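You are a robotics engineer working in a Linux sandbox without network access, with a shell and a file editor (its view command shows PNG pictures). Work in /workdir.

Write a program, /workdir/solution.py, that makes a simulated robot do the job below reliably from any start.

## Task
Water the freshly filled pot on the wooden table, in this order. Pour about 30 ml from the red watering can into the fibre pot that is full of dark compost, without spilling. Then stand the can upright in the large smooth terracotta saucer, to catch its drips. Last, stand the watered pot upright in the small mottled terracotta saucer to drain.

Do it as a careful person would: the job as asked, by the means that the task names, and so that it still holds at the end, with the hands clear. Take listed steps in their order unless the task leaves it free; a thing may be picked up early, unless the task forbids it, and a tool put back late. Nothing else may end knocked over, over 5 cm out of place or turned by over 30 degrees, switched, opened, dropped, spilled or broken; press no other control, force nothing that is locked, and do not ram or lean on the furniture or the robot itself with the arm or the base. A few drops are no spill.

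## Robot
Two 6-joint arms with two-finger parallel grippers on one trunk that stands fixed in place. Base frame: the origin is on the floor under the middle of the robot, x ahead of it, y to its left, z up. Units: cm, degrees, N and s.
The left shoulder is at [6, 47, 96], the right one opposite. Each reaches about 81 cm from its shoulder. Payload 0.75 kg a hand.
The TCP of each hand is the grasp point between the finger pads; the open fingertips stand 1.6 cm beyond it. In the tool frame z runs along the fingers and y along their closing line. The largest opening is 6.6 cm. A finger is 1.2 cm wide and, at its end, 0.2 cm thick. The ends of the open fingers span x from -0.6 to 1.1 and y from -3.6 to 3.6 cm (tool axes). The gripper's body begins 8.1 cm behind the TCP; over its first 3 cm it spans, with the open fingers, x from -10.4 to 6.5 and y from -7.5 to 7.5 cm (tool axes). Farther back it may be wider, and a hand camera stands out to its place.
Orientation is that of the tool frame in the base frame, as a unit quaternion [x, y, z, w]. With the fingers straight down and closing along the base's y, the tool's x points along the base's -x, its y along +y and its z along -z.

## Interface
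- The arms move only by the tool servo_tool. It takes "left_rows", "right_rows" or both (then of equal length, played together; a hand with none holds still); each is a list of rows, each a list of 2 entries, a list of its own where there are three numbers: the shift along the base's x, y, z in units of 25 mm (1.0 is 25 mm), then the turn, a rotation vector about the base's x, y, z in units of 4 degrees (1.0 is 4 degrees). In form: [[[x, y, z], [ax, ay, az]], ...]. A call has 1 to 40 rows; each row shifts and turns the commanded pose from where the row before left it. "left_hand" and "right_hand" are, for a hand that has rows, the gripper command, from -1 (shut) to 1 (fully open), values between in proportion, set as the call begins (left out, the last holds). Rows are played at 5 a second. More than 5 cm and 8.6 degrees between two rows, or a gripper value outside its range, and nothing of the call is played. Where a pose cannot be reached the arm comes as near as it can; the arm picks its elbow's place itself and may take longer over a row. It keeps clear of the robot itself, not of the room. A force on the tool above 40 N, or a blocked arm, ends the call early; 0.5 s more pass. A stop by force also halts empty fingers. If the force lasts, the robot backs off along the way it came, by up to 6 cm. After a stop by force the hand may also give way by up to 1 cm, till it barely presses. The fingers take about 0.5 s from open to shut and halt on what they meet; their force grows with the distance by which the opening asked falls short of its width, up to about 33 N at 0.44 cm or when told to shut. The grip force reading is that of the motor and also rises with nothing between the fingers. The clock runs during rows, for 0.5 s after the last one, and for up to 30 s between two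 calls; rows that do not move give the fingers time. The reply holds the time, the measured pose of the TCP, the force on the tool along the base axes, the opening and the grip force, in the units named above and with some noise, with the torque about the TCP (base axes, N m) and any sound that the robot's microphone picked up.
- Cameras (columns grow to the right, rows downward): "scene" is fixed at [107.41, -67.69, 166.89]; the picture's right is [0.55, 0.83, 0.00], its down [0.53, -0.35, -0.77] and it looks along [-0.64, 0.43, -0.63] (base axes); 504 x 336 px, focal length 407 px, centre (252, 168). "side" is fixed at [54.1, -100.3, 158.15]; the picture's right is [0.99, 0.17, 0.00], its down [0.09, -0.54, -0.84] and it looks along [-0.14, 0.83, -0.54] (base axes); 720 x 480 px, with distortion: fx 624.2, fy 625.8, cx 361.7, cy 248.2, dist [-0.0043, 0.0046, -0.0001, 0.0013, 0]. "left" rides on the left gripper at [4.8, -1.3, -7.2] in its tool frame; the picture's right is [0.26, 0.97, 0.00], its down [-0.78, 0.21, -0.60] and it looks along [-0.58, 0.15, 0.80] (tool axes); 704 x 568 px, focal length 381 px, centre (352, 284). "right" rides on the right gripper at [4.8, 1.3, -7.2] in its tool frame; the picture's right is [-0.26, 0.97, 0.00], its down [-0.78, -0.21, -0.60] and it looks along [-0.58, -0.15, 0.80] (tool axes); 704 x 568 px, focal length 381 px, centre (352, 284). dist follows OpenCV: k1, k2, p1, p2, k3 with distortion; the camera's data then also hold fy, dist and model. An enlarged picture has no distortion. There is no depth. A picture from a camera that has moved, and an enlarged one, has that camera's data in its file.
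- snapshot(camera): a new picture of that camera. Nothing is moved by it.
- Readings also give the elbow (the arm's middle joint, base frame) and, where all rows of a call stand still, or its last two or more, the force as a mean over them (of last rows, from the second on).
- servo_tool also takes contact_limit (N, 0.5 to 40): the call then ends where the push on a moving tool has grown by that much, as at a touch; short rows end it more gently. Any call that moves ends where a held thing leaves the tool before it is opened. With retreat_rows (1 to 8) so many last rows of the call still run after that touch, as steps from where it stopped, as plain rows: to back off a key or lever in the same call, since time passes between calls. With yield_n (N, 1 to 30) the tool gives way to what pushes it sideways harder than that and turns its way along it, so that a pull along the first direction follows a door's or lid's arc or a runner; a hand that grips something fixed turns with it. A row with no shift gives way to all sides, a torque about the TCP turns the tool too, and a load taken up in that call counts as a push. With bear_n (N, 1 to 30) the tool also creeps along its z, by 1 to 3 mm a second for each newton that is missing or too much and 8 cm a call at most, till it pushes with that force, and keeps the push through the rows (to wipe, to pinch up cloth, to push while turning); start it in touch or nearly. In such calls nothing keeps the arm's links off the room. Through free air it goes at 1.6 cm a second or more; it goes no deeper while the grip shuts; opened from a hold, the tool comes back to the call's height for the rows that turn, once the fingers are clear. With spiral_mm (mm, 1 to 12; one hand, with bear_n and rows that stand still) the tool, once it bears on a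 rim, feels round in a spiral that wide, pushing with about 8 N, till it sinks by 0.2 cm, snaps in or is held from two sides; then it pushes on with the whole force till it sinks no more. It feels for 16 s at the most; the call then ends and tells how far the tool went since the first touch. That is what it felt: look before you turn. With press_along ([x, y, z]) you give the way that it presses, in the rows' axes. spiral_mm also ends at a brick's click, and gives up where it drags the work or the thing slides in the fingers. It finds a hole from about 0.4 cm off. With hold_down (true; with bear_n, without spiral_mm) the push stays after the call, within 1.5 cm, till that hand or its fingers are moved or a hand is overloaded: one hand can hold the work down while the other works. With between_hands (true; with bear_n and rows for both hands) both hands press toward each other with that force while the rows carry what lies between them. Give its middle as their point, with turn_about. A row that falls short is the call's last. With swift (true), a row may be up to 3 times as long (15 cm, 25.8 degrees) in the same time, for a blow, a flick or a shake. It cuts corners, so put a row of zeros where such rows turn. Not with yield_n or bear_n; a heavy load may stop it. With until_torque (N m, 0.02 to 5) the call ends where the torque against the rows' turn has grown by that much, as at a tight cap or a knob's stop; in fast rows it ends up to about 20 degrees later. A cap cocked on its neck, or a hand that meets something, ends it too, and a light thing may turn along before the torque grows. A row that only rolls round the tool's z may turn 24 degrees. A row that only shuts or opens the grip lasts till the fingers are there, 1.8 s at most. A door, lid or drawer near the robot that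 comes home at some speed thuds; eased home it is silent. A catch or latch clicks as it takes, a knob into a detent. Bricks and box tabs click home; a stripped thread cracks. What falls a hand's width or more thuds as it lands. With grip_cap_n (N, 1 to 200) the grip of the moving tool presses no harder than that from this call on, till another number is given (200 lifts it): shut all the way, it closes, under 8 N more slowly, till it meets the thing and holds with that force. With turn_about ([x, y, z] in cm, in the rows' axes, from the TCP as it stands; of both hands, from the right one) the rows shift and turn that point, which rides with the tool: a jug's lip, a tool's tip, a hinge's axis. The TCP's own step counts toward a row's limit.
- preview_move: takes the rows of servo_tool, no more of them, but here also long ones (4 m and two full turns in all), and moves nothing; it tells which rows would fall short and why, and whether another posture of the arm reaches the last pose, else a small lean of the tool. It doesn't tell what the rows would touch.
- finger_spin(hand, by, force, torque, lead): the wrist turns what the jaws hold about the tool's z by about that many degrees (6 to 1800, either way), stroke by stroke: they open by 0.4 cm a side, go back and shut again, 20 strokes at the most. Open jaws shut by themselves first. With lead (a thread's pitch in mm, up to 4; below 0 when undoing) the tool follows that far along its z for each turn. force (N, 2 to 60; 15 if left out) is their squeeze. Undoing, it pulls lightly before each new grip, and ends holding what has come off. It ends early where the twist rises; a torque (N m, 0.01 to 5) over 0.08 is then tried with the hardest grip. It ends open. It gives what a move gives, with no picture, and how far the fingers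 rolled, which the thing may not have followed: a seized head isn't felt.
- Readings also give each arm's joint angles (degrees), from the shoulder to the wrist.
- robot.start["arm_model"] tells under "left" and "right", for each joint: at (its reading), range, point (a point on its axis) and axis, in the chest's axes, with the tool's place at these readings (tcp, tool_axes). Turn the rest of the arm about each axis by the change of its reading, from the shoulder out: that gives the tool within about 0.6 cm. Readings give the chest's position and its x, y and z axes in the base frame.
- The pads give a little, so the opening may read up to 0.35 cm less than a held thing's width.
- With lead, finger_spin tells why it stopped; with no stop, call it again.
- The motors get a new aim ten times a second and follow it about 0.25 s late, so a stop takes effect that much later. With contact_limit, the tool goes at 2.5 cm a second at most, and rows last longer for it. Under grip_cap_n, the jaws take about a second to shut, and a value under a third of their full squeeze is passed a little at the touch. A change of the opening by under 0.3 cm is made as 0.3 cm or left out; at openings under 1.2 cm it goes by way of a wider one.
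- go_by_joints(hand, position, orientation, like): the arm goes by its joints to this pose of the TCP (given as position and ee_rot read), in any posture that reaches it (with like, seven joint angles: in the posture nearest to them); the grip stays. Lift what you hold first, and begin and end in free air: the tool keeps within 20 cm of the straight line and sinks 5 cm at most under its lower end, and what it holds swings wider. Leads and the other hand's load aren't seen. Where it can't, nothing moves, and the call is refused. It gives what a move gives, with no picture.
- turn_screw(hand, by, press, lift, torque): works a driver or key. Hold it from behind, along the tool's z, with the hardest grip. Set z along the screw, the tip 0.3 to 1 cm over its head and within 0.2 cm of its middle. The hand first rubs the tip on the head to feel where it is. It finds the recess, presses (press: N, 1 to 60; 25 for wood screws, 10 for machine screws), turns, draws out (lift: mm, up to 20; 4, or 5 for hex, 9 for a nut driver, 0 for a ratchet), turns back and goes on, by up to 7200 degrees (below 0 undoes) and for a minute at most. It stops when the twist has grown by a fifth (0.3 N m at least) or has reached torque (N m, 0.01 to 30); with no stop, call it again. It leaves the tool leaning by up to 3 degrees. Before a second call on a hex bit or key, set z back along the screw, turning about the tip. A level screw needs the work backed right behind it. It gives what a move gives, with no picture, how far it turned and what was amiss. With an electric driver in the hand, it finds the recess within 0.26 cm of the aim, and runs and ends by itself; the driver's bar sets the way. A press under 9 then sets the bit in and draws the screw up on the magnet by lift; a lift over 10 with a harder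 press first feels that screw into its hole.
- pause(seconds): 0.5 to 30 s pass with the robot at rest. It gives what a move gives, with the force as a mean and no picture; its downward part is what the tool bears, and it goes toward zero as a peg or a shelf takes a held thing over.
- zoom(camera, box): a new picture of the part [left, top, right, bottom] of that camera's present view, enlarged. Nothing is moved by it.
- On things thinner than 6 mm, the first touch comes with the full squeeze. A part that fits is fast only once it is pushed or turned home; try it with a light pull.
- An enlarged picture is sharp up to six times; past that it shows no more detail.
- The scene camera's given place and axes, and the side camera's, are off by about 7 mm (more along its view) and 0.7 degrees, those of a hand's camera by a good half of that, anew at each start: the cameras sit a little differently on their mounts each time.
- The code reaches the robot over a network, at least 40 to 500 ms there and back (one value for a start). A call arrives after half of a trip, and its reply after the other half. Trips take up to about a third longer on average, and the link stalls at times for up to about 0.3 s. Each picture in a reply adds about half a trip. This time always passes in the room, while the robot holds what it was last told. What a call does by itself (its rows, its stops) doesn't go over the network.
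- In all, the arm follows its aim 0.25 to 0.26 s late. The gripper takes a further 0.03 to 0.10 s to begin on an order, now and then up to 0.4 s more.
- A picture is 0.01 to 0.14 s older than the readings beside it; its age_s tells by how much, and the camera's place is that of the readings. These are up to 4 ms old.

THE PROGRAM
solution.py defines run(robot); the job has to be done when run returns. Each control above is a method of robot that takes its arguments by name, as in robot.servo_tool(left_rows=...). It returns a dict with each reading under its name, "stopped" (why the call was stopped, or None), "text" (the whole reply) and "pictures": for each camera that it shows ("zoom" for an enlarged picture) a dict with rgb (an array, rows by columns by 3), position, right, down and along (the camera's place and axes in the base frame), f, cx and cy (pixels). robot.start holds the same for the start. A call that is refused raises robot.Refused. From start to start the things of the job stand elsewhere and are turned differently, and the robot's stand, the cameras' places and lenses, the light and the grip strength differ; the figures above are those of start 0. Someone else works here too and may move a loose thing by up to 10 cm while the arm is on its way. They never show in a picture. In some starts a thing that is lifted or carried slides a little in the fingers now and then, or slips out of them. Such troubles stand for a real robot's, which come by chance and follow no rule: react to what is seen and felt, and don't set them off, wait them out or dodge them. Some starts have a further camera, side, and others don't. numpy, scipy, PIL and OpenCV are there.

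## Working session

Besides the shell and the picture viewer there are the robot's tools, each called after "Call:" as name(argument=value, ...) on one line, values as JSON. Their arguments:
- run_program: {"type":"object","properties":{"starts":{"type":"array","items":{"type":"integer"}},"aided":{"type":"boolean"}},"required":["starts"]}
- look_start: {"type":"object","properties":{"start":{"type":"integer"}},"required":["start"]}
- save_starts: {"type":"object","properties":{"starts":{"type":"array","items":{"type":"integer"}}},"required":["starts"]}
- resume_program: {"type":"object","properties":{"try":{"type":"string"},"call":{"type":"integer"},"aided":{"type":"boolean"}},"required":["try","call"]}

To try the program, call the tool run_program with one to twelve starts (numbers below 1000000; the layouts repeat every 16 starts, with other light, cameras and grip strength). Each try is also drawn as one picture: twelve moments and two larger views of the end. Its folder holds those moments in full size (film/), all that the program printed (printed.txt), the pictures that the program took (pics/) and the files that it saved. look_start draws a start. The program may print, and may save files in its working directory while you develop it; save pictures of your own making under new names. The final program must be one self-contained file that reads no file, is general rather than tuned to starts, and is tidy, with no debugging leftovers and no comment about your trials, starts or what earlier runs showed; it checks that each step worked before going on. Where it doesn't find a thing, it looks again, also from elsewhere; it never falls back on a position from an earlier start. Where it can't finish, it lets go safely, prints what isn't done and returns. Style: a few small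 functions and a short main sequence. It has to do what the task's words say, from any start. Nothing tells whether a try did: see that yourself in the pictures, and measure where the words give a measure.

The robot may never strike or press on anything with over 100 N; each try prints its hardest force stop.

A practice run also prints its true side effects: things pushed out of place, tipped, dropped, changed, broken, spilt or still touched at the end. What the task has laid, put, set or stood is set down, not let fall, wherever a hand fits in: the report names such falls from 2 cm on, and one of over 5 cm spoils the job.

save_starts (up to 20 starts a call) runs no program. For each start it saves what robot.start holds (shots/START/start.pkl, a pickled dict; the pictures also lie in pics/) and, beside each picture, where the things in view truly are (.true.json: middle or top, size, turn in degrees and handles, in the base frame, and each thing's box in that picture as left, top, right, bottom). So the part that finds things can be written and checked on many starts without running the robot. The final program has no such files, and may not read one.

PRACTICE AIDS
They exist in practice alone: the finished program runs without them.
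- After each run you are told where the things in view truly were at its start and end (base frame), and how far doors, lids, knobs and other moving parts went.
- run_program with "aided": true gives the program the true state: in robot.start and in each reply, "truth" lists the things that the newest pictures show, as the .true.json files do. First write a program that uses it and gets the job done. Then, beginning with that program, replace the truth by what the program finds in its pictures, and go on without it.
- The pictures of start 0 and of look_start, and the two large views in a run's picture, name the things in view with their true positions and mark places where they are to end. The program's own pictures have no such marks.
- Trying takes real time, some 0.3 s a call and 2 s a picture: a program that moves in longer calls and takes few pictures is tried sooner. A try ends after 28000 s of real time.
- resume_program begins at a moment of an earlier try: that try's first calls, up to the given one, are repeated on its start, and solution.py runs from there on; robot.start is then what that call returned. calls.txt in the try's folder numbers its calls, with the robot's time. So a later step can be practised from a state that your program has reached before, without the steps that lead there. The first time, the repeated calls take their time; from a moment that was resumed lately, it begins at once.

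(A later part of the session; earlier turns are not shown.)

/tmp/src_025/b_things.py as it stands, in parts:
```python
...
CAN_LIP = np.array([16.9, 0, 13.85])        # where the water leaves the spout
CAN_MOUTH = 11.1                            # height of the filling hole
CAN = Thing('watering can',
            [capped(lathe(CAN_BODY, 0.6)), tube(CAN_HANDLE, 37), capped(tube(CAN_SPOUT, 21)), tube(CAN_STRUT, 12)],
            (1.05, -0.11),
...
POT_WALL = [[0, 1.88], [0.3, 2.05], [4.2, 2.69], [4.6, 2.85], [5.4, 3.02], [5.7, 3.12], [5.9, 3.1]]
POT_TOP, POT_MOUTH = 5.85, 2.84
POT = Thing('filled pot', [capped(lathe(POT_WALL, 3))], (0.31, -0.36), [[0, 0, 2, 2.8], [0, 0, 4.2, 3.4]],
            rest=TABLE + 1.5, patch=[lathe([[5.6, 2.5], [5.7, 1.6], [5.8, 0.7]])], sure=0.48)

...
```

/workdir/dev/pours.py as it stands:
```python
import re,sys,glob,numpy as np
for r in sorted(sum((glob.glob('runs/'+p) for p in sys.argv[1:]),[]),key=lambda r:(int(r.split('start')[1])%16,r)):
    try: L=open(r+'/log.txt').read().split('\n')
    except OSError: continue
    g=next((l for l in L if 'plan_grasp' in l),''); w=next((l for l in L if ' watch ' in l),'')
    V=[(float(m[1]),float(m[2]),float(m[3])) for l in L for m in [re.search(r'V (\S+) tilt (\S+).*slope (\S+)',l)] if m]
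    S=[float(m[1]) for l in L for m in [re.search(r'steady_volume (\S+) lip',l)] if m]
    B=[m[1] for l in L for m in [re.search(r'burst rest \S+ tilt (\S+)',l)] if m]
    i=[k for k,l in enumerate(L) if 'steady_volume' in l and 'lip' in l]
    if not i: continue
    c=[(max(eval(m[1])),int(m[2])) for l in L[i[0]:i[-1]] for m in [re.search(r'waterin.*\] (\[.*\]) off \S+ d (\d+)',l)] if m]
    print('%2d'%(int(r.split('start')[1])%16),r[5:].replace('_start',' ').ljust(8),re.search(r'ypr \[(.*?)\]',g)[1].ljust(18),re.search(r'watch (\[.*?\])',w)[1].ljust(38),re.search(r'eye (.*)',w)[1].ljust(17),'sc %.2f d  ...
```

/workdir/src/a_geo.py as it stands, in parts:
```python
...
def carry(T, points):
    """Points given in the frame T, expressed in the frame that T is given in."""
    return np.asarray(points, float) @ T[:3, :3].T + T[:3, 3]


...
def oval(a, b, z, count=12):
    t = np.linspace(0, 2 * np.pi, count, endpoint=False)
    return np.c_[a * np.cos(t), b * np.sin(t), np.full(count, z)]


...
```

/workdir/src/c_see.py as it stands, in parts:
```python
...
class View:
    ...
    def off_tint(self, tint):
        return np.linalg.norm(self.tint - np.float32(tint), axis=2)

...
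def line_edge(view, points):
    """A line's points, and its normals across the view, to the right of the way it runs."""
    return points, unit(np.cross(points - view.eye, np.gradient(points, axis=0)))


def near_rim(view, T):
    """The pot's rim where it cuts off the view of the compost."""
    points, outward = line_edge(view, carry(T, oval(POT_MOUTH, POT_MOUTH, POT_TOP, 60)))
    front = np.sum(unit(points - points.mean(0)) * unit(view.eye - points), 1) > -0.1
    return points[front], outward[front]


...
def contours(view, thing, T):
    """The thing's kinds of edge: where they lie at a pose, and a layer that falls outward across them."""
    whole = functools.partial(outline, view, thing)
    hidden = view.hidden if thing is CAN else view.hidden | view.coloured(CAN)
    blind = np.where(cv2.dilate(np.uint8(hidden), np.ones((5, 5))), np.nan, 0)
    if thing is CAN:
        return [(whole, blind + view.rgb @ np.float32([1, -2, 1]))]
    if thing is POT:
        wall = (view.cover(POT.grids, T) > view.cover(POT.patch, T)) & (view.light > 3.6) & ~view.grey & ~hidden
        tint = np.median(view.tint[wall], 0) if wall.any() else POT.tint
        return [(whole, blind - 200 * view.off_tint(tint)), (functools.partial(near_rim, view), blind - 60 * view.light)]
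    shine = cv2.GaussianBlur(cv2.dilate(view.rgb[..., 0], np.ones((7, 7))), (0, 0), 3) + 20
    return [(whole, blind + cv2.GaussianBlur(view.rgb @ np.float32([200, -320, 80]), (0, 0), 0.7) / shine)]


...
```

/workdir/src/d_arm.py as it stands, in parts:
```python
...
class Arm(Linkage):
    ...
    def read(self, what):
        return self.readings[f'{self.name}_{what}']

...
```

```bash
cd /workdir && cat dev/fake.py && cat dev/t9.py dev/t23.py dev/t39.py
```

```text
exec(open('dev/off.py').read())
import traceback
class Robot:
    class Refused(Exception): pass
    servo_tool='servo'; go_by_joints='joints'; pause='pause'
W={}; LOG=[]; rng=np.random.default_rng(0)
def call(self,control,**a):
    T=self.tool(self.aim); r=self.readings; n=self.name
    r[n+'_position']=T[:3,3]; r[n+'_ee_rot']=Rotation.from_matrix(T[:3,:3]).as_quat(); r[n+'_joint angles']=np.insert(self.aim*self.sign,2,0)
    if n+'_hand' in a: r[n+'_grip_width']=3.3*(a[n+'_hand']+1) if a[n+'_hand']>-1 else np.mean(self.grip.widths)
    if self.hold is not None: W[self.grip.thing]=T@self.hold
    W['calls']+=1; W['jumps']+=control=='joints'
Arm.call=call; Arm.look=lambda self: FV()
def locate(view,thing,guess,tilt=0): return W[thing]
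track=locate
def pot_in_fingers(v,t,h): return h
class FV:
    hidden=np.zeros((9,9),bool)
    def cover(s,*a): return np.zeros((9,9),np.uint8)
def find(job,thing):
    T=W[thing]; job.places[thing]=shift(*T[:2,3]+W['err'],thing.rest)@turn(z=heading(T) if thing is CAN else 0); return job.places[thing]
def water_volume(*a): return W['V']
def vertical(job,arm): return load_pose(arm)[2,:3]
_burst=burst
def burst(*a): _burst(*a); W['V']-=5*(a[-1]+.35)
def wrap(name,fmt):
    f=globals()[name]
    def g(*a,**k):
        t=time.time(); r=f(*a,**k)
        if DEPTH[0]==0 and VERB: print('   ',name,'%.1fs'%(time.time()-t),fmt(a,r))
        return r
    globals()[name]=g
DEPTH=[0]; VERB=len(sys.argv)>2
_pg=plan_grasp
def plan_grasp(*a):
    DEPTH[0]+=1
    try: return _pg(*a)
    finally: DEPTH[0]-=1
wrap('plan_grasp',lambda a,r:f"tool az {np.degrees(np.arctan2(r[0][1,2],r[0][0,2])):.0f} flip {r[0][0,0]>0} q {r[1].round()}")
wrap('plan_pour',lambda a,r:f"cost {r[0]:.2f} az {heading(r[1]):.0f} q {r[2][-1].round()} n {len(r[2])}")
wrap('plan_seat',lambda a,r:f"az {heading(r[0]):.0f} q {r[1][-1].round()} n {len(r[1])}")
def vf(a,r):
    if not r: return 'none'
    job,arm,pts,frame=a[:4]; e=carry(inv(frame),(arm.tool(r[0])@arm.camera)[:3,3])
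    return f"{len(r)} q {r[0].round()} eye {e.round()} d {np.linalg.norm(e):.0f} gap {gap(arm.balls(r[0]),a[6]):.1f}"
wrap('plan_view',vf)
if __name__=='__main__':
  for i in eval(sys.argv[1]):
    r=Robot(); r.start=pickle.load(open(f'shots/{i%16}/start.pkl','rb'))
    W.clear(); W.update(start_truth(i)); W.update(calls=0,jumps=0,V=rng.uniform(150,400),err=rng.normal(0,1,2))
    if i>=16:
        th=[CAN,POT,LARGE_SAUCER,SMALL_SAUCER][rng.integers(4)]; a=rng.uniform(0,6.28); d=rng.uniform(4,10); W[th]=shift(d*np.cos(a),d*np.sin(a))@W[th]; print(th.name,d*np.cos(a),d*np.sin(a))
    t=time.time(); print(i,end=' ' if not VERB else '\n')
    try: run(r)
    except Exception: traceback.print_exc()
    print('      calls',W['calls'],'jumps',W['jumps'],'%.0fs'%(time.time()-t))
exec(open('dev/off.py').read())
for i in range(20):
  tr=start_truth(i)
  for cam in ('scene','side'):
    v=View(load(f'shots/{i}/pics/000_{cam}.png')); s=f'{i} {cam:5}'; t0=time.time()
    for th in (CAN,POT,LARGE_SAUCER,SMALL_SAUCER):
        g=guesses(v,th); r=[fit(v,th,T,(3,3,.3,.7,.7,20)) for T in g]
        s+=' | '+' '.join('%.1f(%.2f)'%(distance(T,tr[th]),sc) for T,sc in r)
        if th is CAN and r: s+=' a%.0f'%((heading(max(r,key=lambda x:x[1])[0])-heading(tr[th])+180)%360-180)
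    print(s,'%.1fs'%(time.time()-t0))
exec(open('/workdir/dev/off.py').read())
names=sys.argv[2].split(','); res=[]
for run,n,th in views(sys.argv[1]):
    if not any(k in t for t in th for k in names): continue
    v,d=saved2(run,n)
    for thing,(g,T0) in d.items():
        if not any(k in thing.name for k in names): continue
        S,s0=slide_onto(v,thing,g,11,3); sl=(2,2,2,6,6,6)
        r=[fit(v,thing,T,sl) for T in (g,S)]; T,sc=fit(v,thing,max(r,key=lambda x:x[1])[0],sl)
        res.append((run,n,thing.name,T,sc,r[1][1],distance(S,T),s0,T0,len(th)))
pickle.dump(res,open(sys.argv[3],'wb'))
src=open('/workdir/dev/t36.py').read(); exec(src[:src.index("if __name__")])
def rim(view,ring,T):
    points, outward = line_edge(view, carry(T, ring))
    front = np.sum(unit(points - points.mean(0)) * unit(view.eye - points), 1) > -0.1
    return points[front], outward[front]
RING=(oval(3.47,2.38,11.15,72)-[0.03,0,0])[4:-3]
def contours(view,thing,T):
    k=_contours(view,thing,T)
    if thing is CAN:
        k=[(k[0][0],np.maximum(k[0][1],0))]
        if 'rim' in MODE[0]: k.append((functools.partial(rim,view,RING),-k[0][1]))
    return k
def fit_edges(view, kinds, guess, slack, px_per_cm):
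    T, stiffness = guess, 1 / np.array(slack) ** 2
    for reach in np.maximum(np.array([1.2, 0.9, 0.6, 0.45, 0.3, 0.2, 0.15, 0.15]) * px_per_cm, 2.5).round():
        offset, slope, clear, blocked = edge_misfit(view, kinds, T, reach)
        if clear.sum() < 12:
            return guess, 0.0
        weight = clear / (1 + (offset / (0.3 * reach)) ** 2) / (0.5 * reach) ** 2
        if 'blk' in MODE[0]: weight=weight*~blocked
        if 'sq' in MODE[0]: weight=weight/(1 + (offset / (0.5 * reach)) ** 2)
        change = np.linalg.solve(slope.T @ (slope * weight[:, None]) + np.diag(stiffness),
                                 slope.T @ (weight * offset) + stiffness * np.concatenate(step_between(T, guess)))
        T = stepped(T, change[:3], change[3:])
    matched = clear & (abs(offset) < max(1.2, 0.08 * px_per_cm))
    return T, matched.sum() / max(np.sum(matched | ~blocked), 0.4 * len(offset))
rng=np.random.default_rng(0)
for run in sys.argv[2:]:
    P=pourviews(run); up=np.mean([u for n,u in P],0); print(run)
    for n,_ in P[:2]+P[3:14:3]:
        v,d=saved2(run,n); g,T=d[CAN]; pot=d[POT][1]; row=''
        G=[stepped(T,rng.normal(0,.4,3),rng.normal(0,1,3)) for _ in range(5)]
        for MODE[0] in sys.argv[1].split(','):
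            R=[]
            for g in G:
                F,s=refit(v,CAN,g,6)
                try: V=water_volume(v,F,unit(up))
                except Setback: V=np.nan
                R.append([s,V,lean(F,unit(up)),*(carry(F,CAN_LIP)-pot[:3,3])])
            R=np.array(R); m=R.mean(0); row+=f' | {MODE[0]} {m[0]:.2f} V {m[1]:5.1f}~{R[:,1].std():4.1f} t {m[2]:.1f} z {m[5]:.1f}'
        print(' ',n,row)
```

```bash
cd /workdir && rm -rf /tmp/src_027 && cp -r src /tmp/src_027 && python3 - <<'E'
import re
def sub(f,a,b):
    s=open(f).read(); assert s.count(a)==1,(f,a,s.count(a)); open(f,'w').write(s.replace(a,b))
sub('src/b_things.py',"CAN_MOUTH = 11.1                            # height of the filling hole\n",
"CAN_MOUTH = 11.1                            # height of the filling hole\nCAN_RIM = oval(3.47, 2.38, 11.15, 72)[4:-3] - [0.03, 0, 0]\n")
sub('src/b_things.py',"POT_TOP, POT_MOUTH = 5.85, 2.84\n","POT_TOP, POT_MOUTH = 5.85, 2.84\nPOT_RIM = oval(POT_MOUTH, POT_MOUTH, POT_TOP, 60)\n")
sub('src/c_see.py','''def near_rim(view, T):
    """The pot's rim where it cuts off the view of the compost."""
    points, outward = line_edge(view, carry(T, oval(POT_MOUTH, POT_MOUTH, POT_TOP, 60)))
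''','''def near_rim(view, rim, T):
    """A vessel's rim where it cuts off the view of what is in it."""
    points, outward = line_edge(view, carry(T, rim))
''')
sub('src/c_see.py','''        return [(whole, blind + view.rgb @ np.float32([1, -2, 1]))]
''','''        redness = blind + np.maximum(view.rgb @ np.float32([1, -2, 1]), 0)
        return [(whole, redness), (functools.partial(near_rim, view, CAN_RIM), -redness)]
''')
sub('src/c_see.py','''        return [(whole, blind - 200 * view.off_tint(tint)), (functools.partial(near_rim, view), blind - 60 * view.light)]
''','''        return [(whole, blind - 200 * view.off_tint(tint)),
                (functools.partial(near_rim, view, POT_RIM), blind - 60 * view.light)]
''')
E
(python3 dev/t9.py > /tmp/t9_new.txt; cat /tmp/t9_new.txt | cut -c1-200) 
```

```text
0 scene | 1.1(0.97) 1.2(0.38) 3.2(0.30) a-1 | 1.7(0.83) 10.6(0.26) 47.7(0.00) | 1.2(0.79) 55.8(0.27) | 2.0(1.00) 54.9(0.33) 0.4s
0 side  | 0.8(0.52) 0.9(0.86) 0.9(0.86) a0 | 1.6(0.80) 7.7(0.21) 50.5(0.08) | 0.8(0.78) 57.2(0.30) | 2.4(0.77) 57.1(0.30) 0.5s
1 scene | 1.8(0.92) 1.8(0.92) 8.6(0.14) a-0 | 1.3(0.68) 6.5(0.40) 24.6(0.00) | 1.8(0.98) 50.7(0.40) | 1.0(0.97) 53.3(0.32) 0.3s
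1 side  | 1.5(0.93) 1.5(0.93) 2.1(0.41) a-0 | 1.7(0.74) 24.0(0.10) 32.5(0.45) | 1.3(0.92) 52.5(0.35) | 1.8(1.00) 52.8(0.47) 0.5s
2 scene | 1.1(0.90) 1.5(0.38) 1.1(0.90) a-0 | 1.4(0.85) 53.8(0.00) 34.8(0.34) | 1.4(0.85) 43.4(0.44) | 1.5(0.89) 42.8(0.36) 0.4s
2 side  | 0.6(0.98) 0.6(0.98) 1.0(0.34) a0 | 0.7(0.85) 8.7(0.22) 17.3(0.10) | 0.7(0.81) 41.4(0.00) | 0.3(0.80) 44.5(0.30) 0.5s
3 scene | 0.9(0.95) 1.0(0.70) 1.1(0.57) a0 | 1.3(0.73) 45.4(0.12) 9.8(0.38) | 1.1(0.82) 48.8(0.34) | 1.4(0.91) 52.1(0.35) 0.4s
3 side  | 0.5(0.86) 0.6(0.55) 0.4(0.47) a-0 | 0.3(0.66) 6.6(0.31) 21.9(0.14) | 0.6(0.97) | 0.5(1.00) 54.8(0.27) 0.5s
4 scene | 1.3(0.95) 1.3(0.93) 0.4(0.58) a-1 | 1.2(0.78) 36.7(0.36) 29.3(0.00) | 1.4(0.91) 46.1(0.38) | 1.3(1.00) 50.6(0.38) 0.4s
4 side  | 1.2(0.94) 0.2(0.41) 1.2(0.24) a-0 | 1.0(0.74) 8.8(0.48) 49.2(0.08) | 0.5(0.96) 50.9(0.25) | 0.8(0.86) 50.2(0.29) 0.5s
5 scene | 0.9(0.88) 0.4(0.49) 1.0(0.36) a-1 | 1.0(0.71) 8.0(0.21) 8.4(0.30) | 1.5(0.96) 39.1(0.28) | 0.8(1.00) 37.7(0.39) 0.4s
5 side  | 0.5(0.95) 1.2(0.45) 1.8(0.45) a-0 | 0.6(0.90) 8.7(0.30) 28.9(0.00) | 0.8(0.80) 39.5(0.31) | 0.3(0.83) 41.1(0.32) 0.6s
6 scene | 1.4(0.89) 1.2(0.52) 1.2(0.54) a-1 | 1.2(0.71) 6.5(0.21) | 0.8(0.89) 54.5(0.43) | 1.5(1.00) 53.8(0.51) 0.4s
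6 side  | 0.4(0.94) 1.1(0.38) 0.7(0.47) a-0 | 0.7(0.71) 29.9(0.00) 54.4(0.00) | 0.3(0.99) 57.3(0.32) | 0.7(1.00) 55.5(0.49) 0.5s
7 scene | 1.1(0.93) 1.1(0.52) 1.1(0.47) a-1 | 1.4(0.78) 27.8(0.00) 53.3(0.23) | 1.2(0.99) 54.6(0.35) | 51.9(0.49) 1.8(1.00) 0.4s
7 side  | 0.6(0.93) 1.0(0.56) 0.6(0.81) a-0 | 1.2(0.75) 9.6(0.18) 48.0(0.08) | 0.6(0.81) 50.0(0.24) | 1.5(0.91) 52.3(0.33) 0.7s
8 scene | 0.9(0.94) 0.8(0.64) 2.5(0.31) a-1 | 1.4(0.82) 32.1(0.19) 12.1(0.33) | 1.1(0.89) 36.5(0.34) | 1.8(0.80) 41.7(0.38) 0.4s
8 side  | 0.9(0.95) 0.9(0.95) 0.9(0.95) a-0 | 1.3(0.92) 10.6(0.36) 13.6(0.17) | 0.6(0.91) 0.6(0.91) 37.6(0.23) | 1.0(0.86) 38.0(0.62) 38.0(0.62) 0.6s
9 scene | 2.2(0.91) 2.8(0.48) 5.5(0.22) a1 | 1.9(0.95) 7.1(0.40) 37.5(0.11) | 2.6(0.78) 55.6(0.38) | 2.4(0.98) 53.4(0.35) 0.4s
9 side  | 1.0(0.96) 2.3(0.32) 1.0(0.96) a0 | 0.7(0.90) 5.9(0.27) 25.8(0.00) | 1.2(0.98) 53.2(0.30) | 0.6(0.94) 57.3(0.28) 0.6s
10 scene | 0.4(0.93) 0.5(0.51) 0.7(0.50) a-0 | 0.5(0.57) 53.3(0.00) 6.6(0.49) | 0.7(0.95) 44.4(0.34) | 0.5(1.00) 47.0(0.54) 0.4s
10 side  | 1.2(0.73) 1.0(0.95) 1.2(0.52) a0 | 1.9(0.82) 11.0(0.37) 41.6(0.11) | 1.1(0.88) 42.5(0.29) | 1.9(0.83) 47.0(0.33) 0.5s
11 scene | 0.9(0.97) 1.0(0.39) 1.2(0.27) a1 | 1.2(0.92) 11.0(0.33) 39.5(0.10) | 1.3(0.93) 46.0(0.28) | 1.1(0.92) 52.9(0.60) 0.4s
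11 side  | 1.7(0.92) 1.6(0.70) 2.1(0.58) a-1 | 1.2(0.85) 6.6(0.22) 19.1(0.14) | 1.6(0.83) 46.0(0.23) | 1.1(0.94) 52.2(0.32) 0.5s
12 scene | 0.4(0.98) 0.4(0.98) 8.3(0.14) a-0 | 0.5(0.71) 6.3(0.44) | 0.6(1.00) 45.7(0.33) | 0.4(0.85) 47.2(0.28) 0.4s
12 side  | 0.6(0.95) 1.0(0.34) 1.9(0.34) a-0 | 0.5(0.78) 9.8(0.28) 35.4(0.00) | 0.6(0.86) 45.7(0.30) | 0.3(0.82) 47.5(0.33) 0.5s
13 scene | 0.2(0.96) 0.2(0.96) 1.0(0.39) a-0 | 0.4(0.77) 7.7(0.42) | 0.3(0.98) 48.5(0.32) | 0.1(0.94) 48.8(0.47) 0.3s
13 side  | 1.0(0.88) 0.9(0.88) 0.9(0.45) a-0 | 1.1(0.66) 6.8(0.39) 42.3(0.18) | 0.9(0.92) 49.8(0.00) | 0.9(0.92) 46.0(0.35) 0.6s
14 scene | 1.6(0.94) 1.6(0.68) 1.5(0.75) a-1 | 2.5(0.84) 9.1(0.35) | 1.7(0.98) 48.5(0.34) | 2.8(0.98) 51.7(0.22) 0.3s
14 side  | 0.7(0.97) 0.6(0.41) 1.0(0.22) a-1 | 1.2(0.76) 7.5(0.32) 32.4(0.00) | 0.4(0.83) | 51.5(0.25) 1.3(0.81) 0.5s
15 scene | 0.7(0.96) 0.7(0.96) 1.3(0.32) a-1 | 1.2(0.73) 8.9(0.25) 30.4(0.00) | 0.9(0.96) 55.6(0.44) | 1.3(1.00) 55.4(0.29) 0.4s
15 side  | 0.4(0.89) 0.4(0.41) 0.3(0.94) a0 | 0.4(0.87) 7.8(0.29) 42.4(0.12) | 0.1(0.94) 53.5(0.41) | 0.2(0.93) 55.6(0.34) 0.6s
16 scene | 1.0(0.63) 1.0(0.89) 1.0(0.90) a-1 | 1.3(0.67) 35.4(0.57) 7.7(0.43) | 1.5(1.00) 56.4(0.24) | 1.3(1.00) 54.8(0.52) 0.4s
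16 side  | 2.0(0.98) 2.1(0.34) 5.2(0.32) a0 | 2.1(0.80) 8.3(0.26) 41.5(0.21) | 2.2(0.91) 57.3(0.26) | 2.2(1.00) 57.8(0.42) 0.6s
17 scene | 0.5(0.95) 1.5(0.38) 1.6(0.38) a-0 | 0.2(0.66) 7.1(0.33) 21.6(0.14) | 0.6(1.00) 51.9(0.31) | 0.1(1.00) 49.8(0.36) 0.4s
17 side  | 1.7(0.90) 1.7(0.69) 1.9(0.87) a-0 | 2.2(0.85) 6.9(0.30) 40.2(0.00) | 1.9(0.69) 55.5(0.34) | 2.8(0.95) 47.1(0.26) 0.5s
18 scene | 1.7(0.94) 1.6(0.52) 1.1(0.41) a-1 | 2.0(0.87) 9.1(0.24) 7.8(0.16) | 2.4(0.82) 45.0(0.35) | 1.8(0.94) 41.6(0.36) 0.4s
18 side  | 1.3(0.93) 1.3(0.93) 1.4(0.35) a1 | 1.4(0.65) 8.6(0.28) 51.0(0.10) | 1.6(0.87) 43.0(0.19) | 1.1(0.98) 43.1(0.26) 0.6s
19 scene | 1.3(0.97) 1.4(0.56) 1.2(0.51) a-1 | 2.7(0.79) 10.3(0.39) 36.7(0.35) | 1.2(0.90) 49.4(0.41) | 3.3(0.94) 51.2(0.33) 0.4s
19 side  | 1.0(0.91) 1.4(0.51) 1.0(0.91) a-0 | 0.6(0.69) 5.8(0.23) 36.7(0.17) | 1.2(0.89) 50.1(0.20) | 0.7(1.00) 52.1(0.32) 0.5s
```

```bash
cd /workdir && cat dev/t24.py dev/t25.py dev/t36.py | head -80; cat runs/027_start121/log.txt | cut -c1-220 | sed -n 1,140p
```

```text
import pickle,sys,numpy as np
res=pickle.load(open(sys.argv[1],'rb'))
import collections
by=collections.defaultdict(list)
for run,n,name,T,sc,scS,dS,s0,T0,k in res:
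    by[name].append(sc)
    d=np.linalg.norm(T[:3,3]-T0[:3,3])
    if sc<0.6 or d>0.5 or dS>2: print(run,n,name,'sc %.2f fromslide %.2f dS %.1f s0 %.2f dOld %.1f'%(sc,scS,dS,s0,d),k)
for k,v in by.items(): print(k,len(v),np.percentile(v,[0,2,10,50]).round(2))
exec(open('/workdir/dev/off.py').read())
names=sys.argv[2].split(','); every=int(sys.argv[3]); rng=np.random.default_rng(1)
CAN.sure,POT.sure,LARGE_SAUCER.sure,SMALL_SAUCER.sure=0.6,0.5,0.47,0.47
_fit=fit; SC=[]
def fit(*a):
    r=_fit(*a); SC.append(r); return r
def loc(v,thing,g):
    SC.clear()
    try: T=locate(v,thing,g)
    except Setback: return None,max(s for _,s in SC)
    return T,[s for t,s in SC if t is T][0]
cnt=collections.Counter(); k=0
for run,n,th in views(sys.argv[1]):
    if not any(k_ in t for t in th for k_ in names): continue
    k+=1
    if k%every: continue
    v,d=saved2(run,n)
    for thing,(g,T0) in d.items():
        if not any(k_ in thing.name for k_ in names): continue
        t=time.time(); T,sc=loc(v,thing,g); dt=time.time()-t
        if T is None: print(run,n,thing.name,'UNFOUND %.2f'%sc); cnt[thing.name,'unfound']+=1; continue
        if distance(T,T0)>0.5 or dt>1.5: print(run,n,thing.name,'differs %.1f sc %.2f n %d %.1fs'%(distance(T,T0),sc,len(SC),dt))
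        a=rng.uniform(0,6.28); r=rng.uniform(2,10); g2=shift(r*np.cos(a),r*np.sin(a))@g
        T2,sc2=loc(v,thing,g2)
        res='fail' if T2 is None else 'ok' if distance(T2,T)<0.6 else 'WRONG'
        cnt[thing.name,res]+=1
        if res!='ok': print(run,n,thing.name,res,'moved %.1f'%r,'sc %.2f vs %.2f'%(sc2,sc),'' if T2 is None else 'd %.1f'%distance(T,T2), 'depth %.0f'%v.depth(T[:3,3]))
print(sorted(cnt.items()))
exec(open('/workdir/dev/off.py').read())
import re
_contours=contours; MODE=['']
def hole(view,T):
    points,outward=line_edge(view,carry(T,oval(*HOLE,CAN_MOUTH+0.05,48)))
    free=sample(cv2.dilate(view.cover(CAN.grids[1:2],T),np.ones((5,5))),view.project(points))==0
    return points[free],outward[free]
HOLE=(3.5,2.4)
def contours(view,thing,T):
    k=_contours(view,thing,T)
    if thing is CAN and 'clip' in MODE[0]: k=[(k[0][0],np.maximum(k[0][1],0))]
    return k
def pourviews(run):
    L=open(f'runs/{run}/log.txt').read().split('\n'); out=[]; n=None; up=None
    for l in L:
        m=re.search(r'see#(\d+) filled .* ypr \[(.*?)\]',l)
        if m: n=int(m[1]); up=Rotation.from_euler('ZYX',np.array(m[2].split(),float),degrees=True).as_matrix()[:,2]
        if 'water_volume V' in l: out.append((n,up))
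    return out
if __name__=='__main__':
  rng=np.random.default_rng(0)
  for run in sys.argv[1:]:
    P=pourviews(run); up=np.mean([u for n,u in P],0); print(run)
    for n,_ in P[:2]+P[3:14:3]:
        v,d=saved2(run,n); g,T=d[CAN]; pot=d[POT][1]; row=''
        G=[stepped(T,rng.normal(0,.4,3),rng.normal(0,1,3)) for _ in range(5)]
        for MODE[0] in ('','clip'):
            R=[]
            for g in G:
                F,s=refit(v,CAN,g,6)
                try: V=water_volume(v,F,unit(up))
                except Setback: V=np.nan
                R.append([s,V,lean(F,unit(up)),*(carry(F,CAN_LIP)-pot[:3,3])])
            R=np.array(R); row+=f'  {MODE[0]} {R.mean(0).round(2)} sd {R.std(0)[1:].round(1)}'
        print(' ',n,row)
   0.0 find watering can [ 60.33 -20.6 ] 167 [0.96, 0.39, 0.41, 0.98, 0.49, 0.97, 1.0, 0.99]
   0.0 find filled pot [53.24 -0.19] 0 [0.88, 0.34, 0.41, 0.98, 0.26, 0.0, 0.88, 0.91]
   0.0 find large saucer [ 41.28 -35.69] 0 [0.94, 0.36, 0.91, 0.25, 0.82, 0.73]
   0.0 find small saucer [54.44 17.45] 0 [0.95, 0.34, 0.86, 0.3, 0.85, 0.83]
   0.0 find watering can [ 60.33 -20.61] 167 [0.96, 0.43, 0.96, 0.98, 0.49, 0.97, 0.99, 1.0]
   7.5 plan_grasp [-2.9  0.  15.8] ypr [-180.   16.  -90.] q [ -8.  38.  79. -88. -86. -11.]
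  15.8   see#24 waterin [ 55.17 -18.52  83.75] ypr [173.1  -2.4   1.3] [0.0, 0.89] off 5.7 d 19 L
  18.6   see#25 waterin [ 55.72 -18.72  83.97] ypr [171.2  -1.8   2.5] [0.93] off 0.6 d 13 T
  21.6   see#26 waterin [ 56.02 -18.88  84.13] ypr [171.2  -1.5   3.3] [0.95] off 0.4 d 9 T
  26.2   see#27 waterin [ 56.39 -18.98  84.3 ] ypr [172.4  -1.9   3.2] [0.92] off 0.4 d 5 T
  29.7   see#28 waterin [ 56.57 -19.11  84.24] ypr [171.6  -1.    3.2] [0.95] off 0.2 d 5 T
  37.6 pick width 0.7 force 32.9 tool in thing [-3.1  -0.37 16.02] ypr [-179.2   15.6  -89.5] bias [ 0.    0.   -0.76] ypr [ 0.  -1.   3.2] mount [0. 0. 0.] 0.60
  37.6 find filled pot [54.92 -0.45] 0 [0.91, 0.32, 0.27, 0.98, 0.3, 0.14, 0.9, 0.86]
  50.9 watch [ -56.   27.   48.   10.   47. -150.] eye [ 8. 15. 29.]
  50.9   see#33 waterin [ 63.91 -21.83  92.24] ypr [107.9   7.5   0.6] [0.37, 0.66, 0.09, 0.35, 0.36, 0.12, 0.4, 0.11, 0.73, 0.31, 0.35, 0.27, 0.63, 0.15] off 2.2 d 41 L
  50.9   see#34 waterin [ 61.81 -21.19  91.16] ypr [106.2   8.1   3.4] [0.98, 0.98] off 1.5 d 83 L
  50.9   see#35 waterin [ 63.16 -21.83  91.05] ypr [106.8   8.2   2.8] [0.34, 0.99] off 2.1 d 113 L
  50.9 vertical [-0.14  0.05  0.99] by arm [-0.25 -0.01  0.97]
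  50.9   see#33 filled  [54.03 -0.16 88.56] ypr [-0.5 -3.   1. ] [0.28, 0.76] off 3.7 d 37 L
  54.7 bring err [ 0.08 -0.01 -0.02  0.22 -0.07 -0.09] width 0.68
  54.7   see#36 waterin [ 59.57 -20.11  93.3 ] ypr [105.9  14.   -3.1] [0.94] off 1.0 d 38 T
  54.7   see#36 filled  [54.06 -0.17 88.54] ypr [-1. -3.  1.] [0.8] off 0.0 d 37 T
  56.2 bring err [-0.05  0.16 -0.15  0.38 -0.15 -0.36] width 0.68
  56.2   see#37 waterin [ 60.09 -20.47  91.68] ypr [104.9  14.7  -2.8] [0.96] off 0.4 d 40 T
  56.2   see#37 filled  [54.04 -0.14 88.57] ypr [-1.3 -2.9  1.2] [0.77] off 0.0 d 37 T
  57.6 bring err [ 0.06  0.18  0.05  0.46 -0.08 -0.27] width 0.68
  57.6   see#38 waterin [ 59.66 -20.23  92.04] ypr [104.5  13.7  -2.8] [0.91] off 0.1 d 39 T
  57.6   see#38 filled  [54.08 -0.17 88.51] ypr [-2.  -3.2  0.9] [0.8] off 0.1 d 37 T
  59.3   see#39 waterin [ 59.65 -20.19  92.34] ypr [104.8  13.6  -3. ] [0.23, 0.87] off 1.8 d 41 L
  59.3   see#40 waterin [ 58.17 -19.9   90.49] ypr [105.2  13.9   0.7] [0.88, 0.87] off 1.6 d 86 L
  59.3   see#41 waterin [ 59.37 -20.62  90.05] ypr [105.7  14.3  -0.2] [0.24, 0.97] off 2.4 d 116 L
  59.3 vertical [-0.24  0.    0.97] by arm [-0.35 -0.07  0.93]
  59.3   see#39 filled  [54.12 -0.17 88.64] ypr [-0.6 -3.1  0.6] [0.31, 0.86] off 2.8 d 39 L
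  59.3 water_volume V 251.3 tilt 14.1 lat 29 fwd 27 n 42/42 x -4.6..-1.2 slope -0.0
  65.7 bring err [-0.22 -0.17 -0.38  0.17  0.81 -0.18] width 0.68
  65.7   see#42 waterin [ 59.7  -21.75  93.31] ypr [104.2  24.4  -3. ] [0.87] off 0.3 d 41 T
  65.7   see#42 filled  [54.2  -0.17 88.53] ypr [-1.6 -3.5  0.4] [0.84] off 0.1 d 39 T
  65.7   see#43 waterin [ 59.68 -21.76  93.32] ypr [104.2  24.4  -2.9] [0.87] off 0.0 d 41 T
  65.7   see#43 filled  [54.18 -0.18 88.6 ] ypr [-2.5 -3.7  0.5] [0.83] off 0.1 d 39 T
  65.7 water_volume V 261.4 tilt 25.0 lat 27 fwd 15 n 48/51 x -3.5..0.1 slope -0.5
  65.7   see#44 waterin [ 59.67 -21.76  93.31] ypr [104.2  24.4  -2.9] [0.9] off 0.0 d 41 T
  65.7   see#44 filled  [54.19 -0.19 88.57] ypr [-3.5 -3.6  0.4] [0.87] off 0.0 d 39 T
  65.7 water_volume V 261.2 tilt 24.9 lat 27 fwd 15 n 48/50 x -3.5..0.2 slope -1.3
  65.7 steady_volume 261.3 lip [-1.05  0.14 10.39]
  72.4 burst rest 24.9 tilt 33.4 s 1.77 poured~ 13.0
  72.4   see#45 waterin [ 59.92 -22.08  92.33] ypr [103.2  25.   -3.4] [0.75, 0.75, 0.75, 0.21, 0.2, 0.81] off 0.4 d 42 T
  72.4   see#45 filled  [54.14 -0.2  88.68] ypr [-4.5 -3.9  0.7] [0.76] off 0.1 d 39 T
  72.4 water_volume V 281.7 tilt 25.6 lat 27 fwd 13 n 48/50 x -3.5..0.3 slope -2.4
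  72.4   see#46 waterin [ 60.06 -22.24  92.13] ypr [105.1  24.1  -1.6] [0.72, 0.72, 0.73, 0.31, 0.0, 0.55, 0.29, 0.71, 0.69, 0.57, 0.73] off 0.3 d 42 T
  72.4   see#46 filled  [54.14 -0.19 88.66] ypr [-5.4 -3.8  0.8] [0.8] off 0.0 d 39 T
  72.4 water_volume V 272.3 tilt 24.6 lat 28 fwd 16 n 46/48 x -3.5..0.1 slope -1.5
  72.4   see#47 waterin [ 59.74 -21.99  92.66] ypr [104.5  24.2  -2.5] [0.75, 0.75, 0.75, 0.0, 0.2, 0.85] off 0.7 d 42 T
  72.4   see#47 filled  [54.15 -0.19 88.61] ypr [-6.3 -3.7  0.9] [0.82] off 0.0 d 39 T
  72.4 water_volume V 260.2 tilt 24.7 lat 27 fwd 15 n 46/48 x -3.4..0.1 slope -0.3
  72.4   see#48 waterin [ 59.74 -22.    92.64] ypr [104.4  24.2  -2.5] [0.84] off 0.0 d 42 T
  72.4   see#48 filled  [54.14 -0.19 88.62] ypr [-7.2 -3.3  0.8] [0.85] off 0.0 d 39 T
  72.4 water_volume V 261.9 tilt 24.7 lat 27 fwd 15 n 44/47 x -3.4..-0.0 slope -0.9
  72.4   see#49 waterin [ 59.75 -22.03  92.61] ypr [104.3  24.3  -2.6] [0.86] off 0.0 d 42 T
  72.4   see#49 filled  [54.14 -0.18 88.58] ypr [-7.9 -3.1  0.8] [0.83] off 0.0 d 40 T
  72.4 water_volume V 263.4 tilt 24.8 lat 27 fwd 15 n 44/47 x -3.4..0.1 slope -1.4
  72.4 steady_volume 263.4 lip [-1.36  0.1   9.72]
  80.6 burst rest 24.9 tilt 34.2 s 1.77 poured~ 10.9
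  80.6   see#50 waterin [ 60.45 -22.57  91.25] ypr [104.1  26.   -0.5] [0.78, 0.78, 0.77] off 1.7 d 43 T
  80.6   see#50 filled  [54.09 -0.18 88.67] ypr [-8.7 -3.3  0.8] [0.81] off 0.1 d 40 T
  80.6 water_volume V 309.2 tilt 26.7 lat 29 fwd 12 n 48/57 x -3.6..0.2 slope -4.2
  80.6   see#51 waterin [ 60.47 -22.57  91.22] ypr [104.1  25.9  -0.5] [0.74] off 0.0 d 43 T
  80.6   see#51 filled  [54.07 -0.18 88.73] ypr [-9.5 -3.3  0.9] [0.78] off 0.1 d 40 T
  80.6 water_volume V 309.9 tilt 26.6 lat 29 fwd 12 n 48/57 x -3.6..0.1 slope -4.7
  80.6 steady_volume 309.5 lip [-1.95 -1.01  7.54]
  85.0 bring err [-0.04  0.18  0.18  0.54 -0.08  0.05] width 0.68
  85.0   see#52 waterin [ 58.64 -21.12  95.12] ypr [102.2  23.2  -5.9] [0.86, 0.86, 0.86] off 1.3 d 39 T
  85.0   see#52 filled  [54.12 -0.17 88.68] ypr [-10.1  -3.1   1.1] [0.81] off 0.1 d 40 T
  86.7 bring err [ 0.18  0.13  0.04  0.08 -0.41  0.25] width 0.68
  86.7   see#53 waterin [ 59.72 -21.77  94.04] ypr [103.   24.5  -3.8] [0.84] off 0.1 d 41 T
  86.7   see#53 filled  [54.11 -0.19 88.76] ypr [-10.9  -3.3   1.1] [0.83] off 0.1 d 40 T
  88.1 bring err [ 0.07  0.13 -0.03 -0.07  0.    0.21] width 0.68
  88.1   see#54 waterin [ 59.65 -21.86  93.09] ypr [102.9  24.9  -3.6] [0.82] off 0.2 d 42 T
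  88.1   see#54 filled  [54.09 -0.22 88.76] ypr [-12.   -3.6   0.9] [0.8] off 0.0 d 40 T
  94.0 burst rest 24.9 tilt 33.5 s 1.77 poured~ -35.3
  94.0   see#55 waterin [ 59.4  -21.67  93.32] ypr [103.5  23.4  -3.6] [0.85] off 0.1 d 41 T
  94.0   see#55 filled  [54.13 -0.22 88.72] ypr [-12.9  -3.5   1. ] [0.8] off 0.1 d 40 T
  94.0 water_volume V 287.8 tilt 24.0 lat 26 fwd 16 n 52/60 x -4.2..-0.3 slope -2.5
  94.0   see#56 waterin [ 59.41 -21.69  93.31] ypr [103.5  23.5  -3.6] [0.83] off 0.0 d 41 T
  94.0   see#56 filled  [54.16 -0.22 88.65] ypr [-14.   -3.3   0.9] [0.83] off 0.1 d 40 T
  94.0 water_volume V 286.0 tilt 24.1 lat 26 fwd 16 n 56/62 x -4.2..-0.1 slope -3.2
  94.0   see#57 waterin [ 59.41 -21.71  93.31] ypr [103.4  23.6  -3.5] [0.84] off 0.0 d 41 T
  94.0   see#57 filled  [54.16 -0.22 88.65] ypr [-15.   -3.3   1.1] [0.83] off 0.0 d 40 T
  94.0 water_volume V 287.0 tilt 24.2 lat 26 fwd 16 n 56/62 x -4.2..-0.1 slope -2.8
  94.0 steady_volume 287.0 lip [-0.99  0.21 10.59]
  99.6 burst rest 24.9 tilt 34.3 s 0.85 poured~ -12.7
  99.6   see#58 waterin [ 59.7  -21.65  93.37] ypr [103.2  24.2  -5.5] [0.84] off 0.1 d 42 T
  99.6   see#58 filled  [54.12 -0.18 88.69] ypr [-15.9  -3.    1.1] [0.82] off 0.1 d 40 T
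  99.6 water_volume V 288.3 tilt 24.9 lat 24 fwd 15 n 48/58 x -4.0..-0.5 slope -2.3
  99.6   see#59 waterin [ 59.69 -21.66  93.36] ypr [103.2  24.2  -5.5] [0.85] off 0.0 d 42 T
  99.6   see#59 filled  [54.11 -0.18 88.71] ypr [-16.6  -3.    1.2] [0.82] off 0.0 d 40 T
  99.6 water_volume V 288.3 tilt 24.9 lat 24 fwd 14 n 48/58 x -4.0..-0.5 slope -2.1
  99.6 steady_volume 288.3 lip [-0.99  0.28 10.33]
 104.8 burst rest 24.9 tilt 35.1 s 0.85 poured~ -14.0
 104.8   see#60 waterin [ 59.79 -21.32  93.37] ypr [104.7  23.4  -3.7] [0.83] off 0.4 d 42 T
 104.8   see#60 filled  [54.1  -0.18 88.77] ypr [-17.5  -3.1   1.3] [0.78] off 0.1 d 40 T
 104.8 water_volume V 282.3 tilt 23.9 lat 26 fwd 16 n 47/49 x -3.8..-0.3 slope -2.2
 104.8   see#61 waterin [ 59.78 -21.33  93.38] ypr [104.7  23.3  -3.6] [0.82] off 0.0 d 42 T
 104.8   see#61 filled  [54.11 -0.15 88.74] ypr [-18.1  -2.9   1.5] [0.79] off 0.0 d 40 T
 104.8 water_volume V 281.6 tilt 23.8 lat 26 fwd 16 n 47/49 x -3.8..-0.3 slope -1.5
 104.8 steady_volume 281.9 lip [-0.83  0.23 10.67]
 108.4 bring err [-0.22 -0.04 -0.14  0.06  0.43  0.06] width 0.59
 108.4   see#62 waterin [ 59.75 -21.5   93.42] ypr [106.5  23.   -2.5] [0.85] off 0.4 d 42 T
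 108.4   see#62 filled  [54.17 -0.2  88.69] ypr [-19.2  -3.2   1.1] [0.81] off 0.1 d 40 T
 110.6 bring err [-0.01 -0.2   0.12 -0.25  0.   -0.16] width 0.59
 110.6   see#63 waterin [ 60.6  -21.81  93.36] ypr [105.8  24.8  -3.5] [0.86] off 0.1 d 42 T
 110.6   see#63 filled  [54.13 -0.18 88.73] ypr [-20.1  -3.1   1.4] [0.78] off 0.1 d 40 T
 117.0 burst rest 24.9 tilt 35.3 s 2.15 poured~ -7.7
 117.0   see#64 waterin [ 61.46 -22.23  91.5 ] ypr [106.3  25.4  -2. ] [0.7, 0.7, 0.69, 0.28, 0.0, 0.55, 0.0, 0.59, 0.69, 0.58, 0.68, 0.69, 0.45, 0.66, 0.72] off 2.1 d 44 T
 117.0   see#64 filled  [54.19 -0.13 88.57] ypr [-21.   -3.1   1.5] [0.82] off 0.2 d 40 T
 117.0 water_volume V 294.6 tilt 25.8 lat 27 fwd 14 n 41/50 x -3.6..-0.2 slope -6.2
 117.0   see#65 waterin [ 61.45 -22.13  91.51] ypr [107.1  24.6  -1.8] [0.71] off 0.1 d 44 T
 117.0   see#65 filled  [54.18 -0.17 88.6 ] ypr [-22.2  -3.    1.2] [0.84] off 0.0 d 40 T
 117.0 water_volume V 287.4 tilt 25.0 lat 27 fwd 15 n 42/52 x -3.8..-0.2 slope -5.9
 117.0   see#66 waterin [ 61.45 -22.15  91.52] ypr [107.   24.7  -1.8] [0.71] off 0.0 d 44 T
 117.0   see#66 filled  [54.17 -0.15 88.58] ypr [-23.2  -2.8   1.3] [0.82] off 0.0 d 40 T
 117.0 water_volume V 287.0 tilt 25.2 lat 27 fwd 15 n 41/52 x -3.8..-0.3 slope -6.4
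 117.0 steady_volume 287.4 lip [-1.97 -0.53  8.44]
 120.5 bring err [-0.06 -0.2  -0.1  -0.25  0.26 -0.06] width 0.59
 120.5   see#67 waterin [ 59.5  -20.96  94.61] ypr [105.8  24.3  -4.4] [0.87, 0.87, 0.87] off 2.1 d 41 T
 120.5   see#67 filled  [54.17 -0.13 88.58] ypr [-24.1  -2.6   1.4] [0.82] off 0.0 d 40 T
 122.2 bring err [-0.05  0.01  0.03 -0.06  0.11 -0.09] width 0.59
 122.2   see#68 waterin [ 60.56 -21.55  94.04] ypr [106.   24.4  -3.3] [0.84] off 0.1 d 42 T
 122.2   see#68 filled  [54.14 -0.13 88.62] ypr [-24.7  -2.5   1.6] [0.84] off 0.0 d 40 T
 123.8 bring err [-0.06 -0.07 -0.08 -0.33  0.1   0.16] width 0.59
 123.8   see#69 waterin [ 61.57 -22.26  91.44] ypr [106.4  25.2  -2. ] [0.73, 0.73, 0.69, 0.27, 0.0, 0.55, 0.6, 0.68, 0.69, 0.47, 0.42, 0.68, 0.46, 0.56, 0.66] off 2.1 d 45 T
 123.8   see#69 filled  [54.17 -0.16 88.62] ypr [-25.5  -2.8   1.8] [0.82] off 0.0 d 40 T
 126.3 bring err [-0.17 -0.25  0.   -0.31  0.29 -0.01] width 0.59
 126.3   see#70 waterin [ 59.51 -21.3   94.93] ypr [104.4  25.9  -4.4] [0.85, 0.85, 0.78] off 1.4 d 40 T
 126.3   see#70 filled  [54.18 -0.17 88.6 ] ypr [-26.4  -3.    1.8] [0.78] off 0.0 d 40 T
 130.1 bring err [-0.07  0.11 -0.04  0.33  0.29  0.2 ] width 0.59
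 130.1   see#71 waterin [ 60.17 -21.65  93.21] ypr [105.1  23.5  -3.4] [0.81] off 0.2 d 42 T
 130.1   see#71 filled  [54.2  -0.17 88.58] ypr [-27.4  -3.1   1.8] [0.83] off 0.0 d 40 T
 136.4 burst rest 24.9 tilt 36.0 s 2.15 poured~ -13.1
 136.4   see#72 waterin [ 59.97 -21.35  93.69] ypr [106.4  22.9  -3. ] [0.84] off 0.4 d 42 T
 136.4   see#72 filled  [54.18 -0.17 88.64] ypr [-28.3  -3.    2. ] [0.83] off 0.1 d 40 T
```

```bash
cd /workdir && ls runs/027_start120 | grep -v '^v[0-9]' ; cat runs/027_start120/printed.txt | head -30; python3 dev/pours.py '027*' '025*' | cut -c1-200
```

```text
arm.txt
calls.txt
film
film.png
log.pkl
log.txt
pics
printed.txt
solution.py
 221.4 Done: 31 ml poured, and the can and the pot stand in their saucers.
 0 025 112  -180.   16.  -90.  [ -41.   18.   49.  -13.   63. -114.]  [ 5. 18. 34.]     sc 0.91 d 46 V0 264 S [258 249 238 237 230 230] sl -1.4 ['33.5', '33.8', '34.2']
 0 027 112  -180.   16.  -90.  [ -37.   15.   67.  -25.   45. -110.]  [ 8. 15. 29.]     sc 0.92 d 48 V0 267 S [281 286 268 270 270 267] sl -1.5 ['32.7', '33.2', '34.0']
 1 025 113    0. -16. -90.     [-19.  28.  45. -59. 112. -51.]        [ 2. 13. 27.]     sc 0.99 d 36 V0 263 S [262 262 254 246 236 233] sl 0.4 ['33.4', '34.3', '34.5']
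 2 025 114    0. -16.  90.     [ -51.   14.   69.   -9.   40. -129.]  [ 8. 15. 29.]     sc 0.92 d 41 V0 254 S [261 257 249 237 228] sl 0.2 ['33.4', '34.4', '34.7']
 3 025 115    0. -16. -90.     [-31.  16.  57. -11.  68. 165.]        [ 1. 14. 26.]     sc 0.98 d 38 V0 263 S [264 263 257 249 242 234] sl 0.1 ['33.3', '34.2', '34.4']
 4 025 116    0. -16. -90.     [-36.  23.  42.   0.  91. 138.]        [ 3. 14. 27.]     sc 0.99 d 40 V0 259 S [261 256 256 244 231] sl 0.9 ['33.4', '33.6', '34.5']
 4 027 116    0. -16. -90.     [-35.   8.  69.  -8.  64. 162.]        [ 1. 14. 26.]     sc 0.99 d 38 V0 258 S [259 256 249 237 230] sl 0.7 ['33.5', '34.5', '34.7']
 5 025 117    0. -16. -90.     [-34.  15.  60.  -9.  67. 163.]        [ 1. 13. 26.]     sc 0.96 d 38 V0 260 S [262 260 252 240 232] sl 0.9 ['33.4', '34.3', '34.6']
 6 025 118    0. -16. -90.     [ -26.   29.   40.  -40.   82. -154.]  [ 3. 15. 27.]     sc 0.96 d 38 V0 264 S [263 262 256 246 234] sl 0.2 ['33.3', '34.2', '34.4']
 6 027 118    0. -16. -90.     [-36.  24.  49. -11.  67. 156.]        [ 1. 14. 24.]     sc 0.95 d 37 V0 264 S [266 266 262 254 242 237] sl 0.0 ['33.3', '34.1', '35.1']
 7 025 119    0. -16. -90.     [-14.  23.  60. -56.  98. -65.]        [ 2. 13. 24.]     sc 0.95 d 35 V0 265 S [266 266 260 251 240 237] sl 0.7 ['33.2', '34.1', '34.3']
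 8 025 104    0. -16. -90.     [-19.  30.  43. -59. 112. -52.]        [ 3. 13. 27.]     sc 0.98 d 36 V0 262 S [264 264 259 252 244 236] sl 0.0 ['33.3', '34.2', '34.3']
 8 027 120  180.  16.  90.     [-21.  11.  61. 157. -81.   1.]        [ 5. 15. 28.]     sc 0.97 d 39 V0 266 S [269 269 265 259 258 245] sl 0.1 ['33.1', '34.0', '34.2']
 9 025 105  -180.   16.  -90.  [ -23.   33.   41.  -52.   55. -128.]  [ 10. -15.  32.]  sc 0.93 d 46 V0 269 S [266 262 255 245 233] sl 0.8 ['33.2', '34.2', '34.5']
 9 027 105  -180.   16.  -90.  [ -55.   20.   59.   10.   43. -150.]  [ 8. 15. 29.]     sc 0.84 d 42 V0 255 S [283 284 285 284 285 281] sl -2.2 ['32.6', '33.5', '34.3']
 9 027 121  -180.   16.  -90.  [ -56.   27.   48.   10.   47. -150.]  [ 8. 15. 29.]     sc 0.83 d 50 V0 251 S [261 263 310 287 288 282] sl -2.8 ['33.4', '34.2', '33.5']
10 027 122    0. -16. -90.     [-36.  22.  49.  -8.  71. 160.]        [ 1. 14. 26.]     sc 0.97 d 38 V0 267 S [269 271 269 262 251 240] sl 0.1 ['33.1', '34.0', '34.9']
11 025 107  -180.   16.  -90.  [-41.  -4.  92. -34.  42. -99.]        [ 8. 15. 29.]     sc 0.92 d 42 V0 263 S [262 260 256 246 234] sl -0.1 ['33.4', '34.3', '35.3']
11 027 123  -180.   16.  -90.  [-41.  -3.  91. -34.  42. -99.]        [ 8. 15. 29.]     sc 0.90 d 41 V0 259 S [262 259 252 240 234 232] sl -0.1 ['33.4', '34.3', '34.6']
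12 025 108    0. -16. -90.     [-43.  22.  48.   7.  88. 120.]        [ 3. 12. 24.]     sc 0.96 d 36 V0 263 S [266 266 265 258 246 237] sl 0.3 ['33.2', '34.1', '35.0']
12 027 124    0. -16. -90.     [-22.  28.  51. -56.  93. -72.]        [ 2. 13. 24.]     sc 0.96 d 34 V0 266 S [266 266 262 262 251 244] sl 0.0 ['33.2', '34.1', '34.3']
13 027 125    0. -16. -90.     [-31.  21.  52.  -6.  66. 159.]        [ 2. 15. 25.]     sc 0.96 d 35 V0 257 S [261 249 237 232] sl 2.6 ['33.4', '33.8', '34.3']
14 027 126    0. -16. -90.     [-39.  19.  54.  -3.  62. 155.]        [ 1. 13. 26.]     sc 0.98 d 37 V0 260 S [259 259 254 243 236 226] sl -0.1 ['33.5', '34.4', '34.5']
15 027 127    0. -16.  90.     [ -42.    8.   77.  -31.   44. -102.]  [ 8. 15. 29.]     sc 0.91 d 42 V0 277 S [254 244 233 223] sl 1.7 ['33.7', '34.0', '34.4']
```

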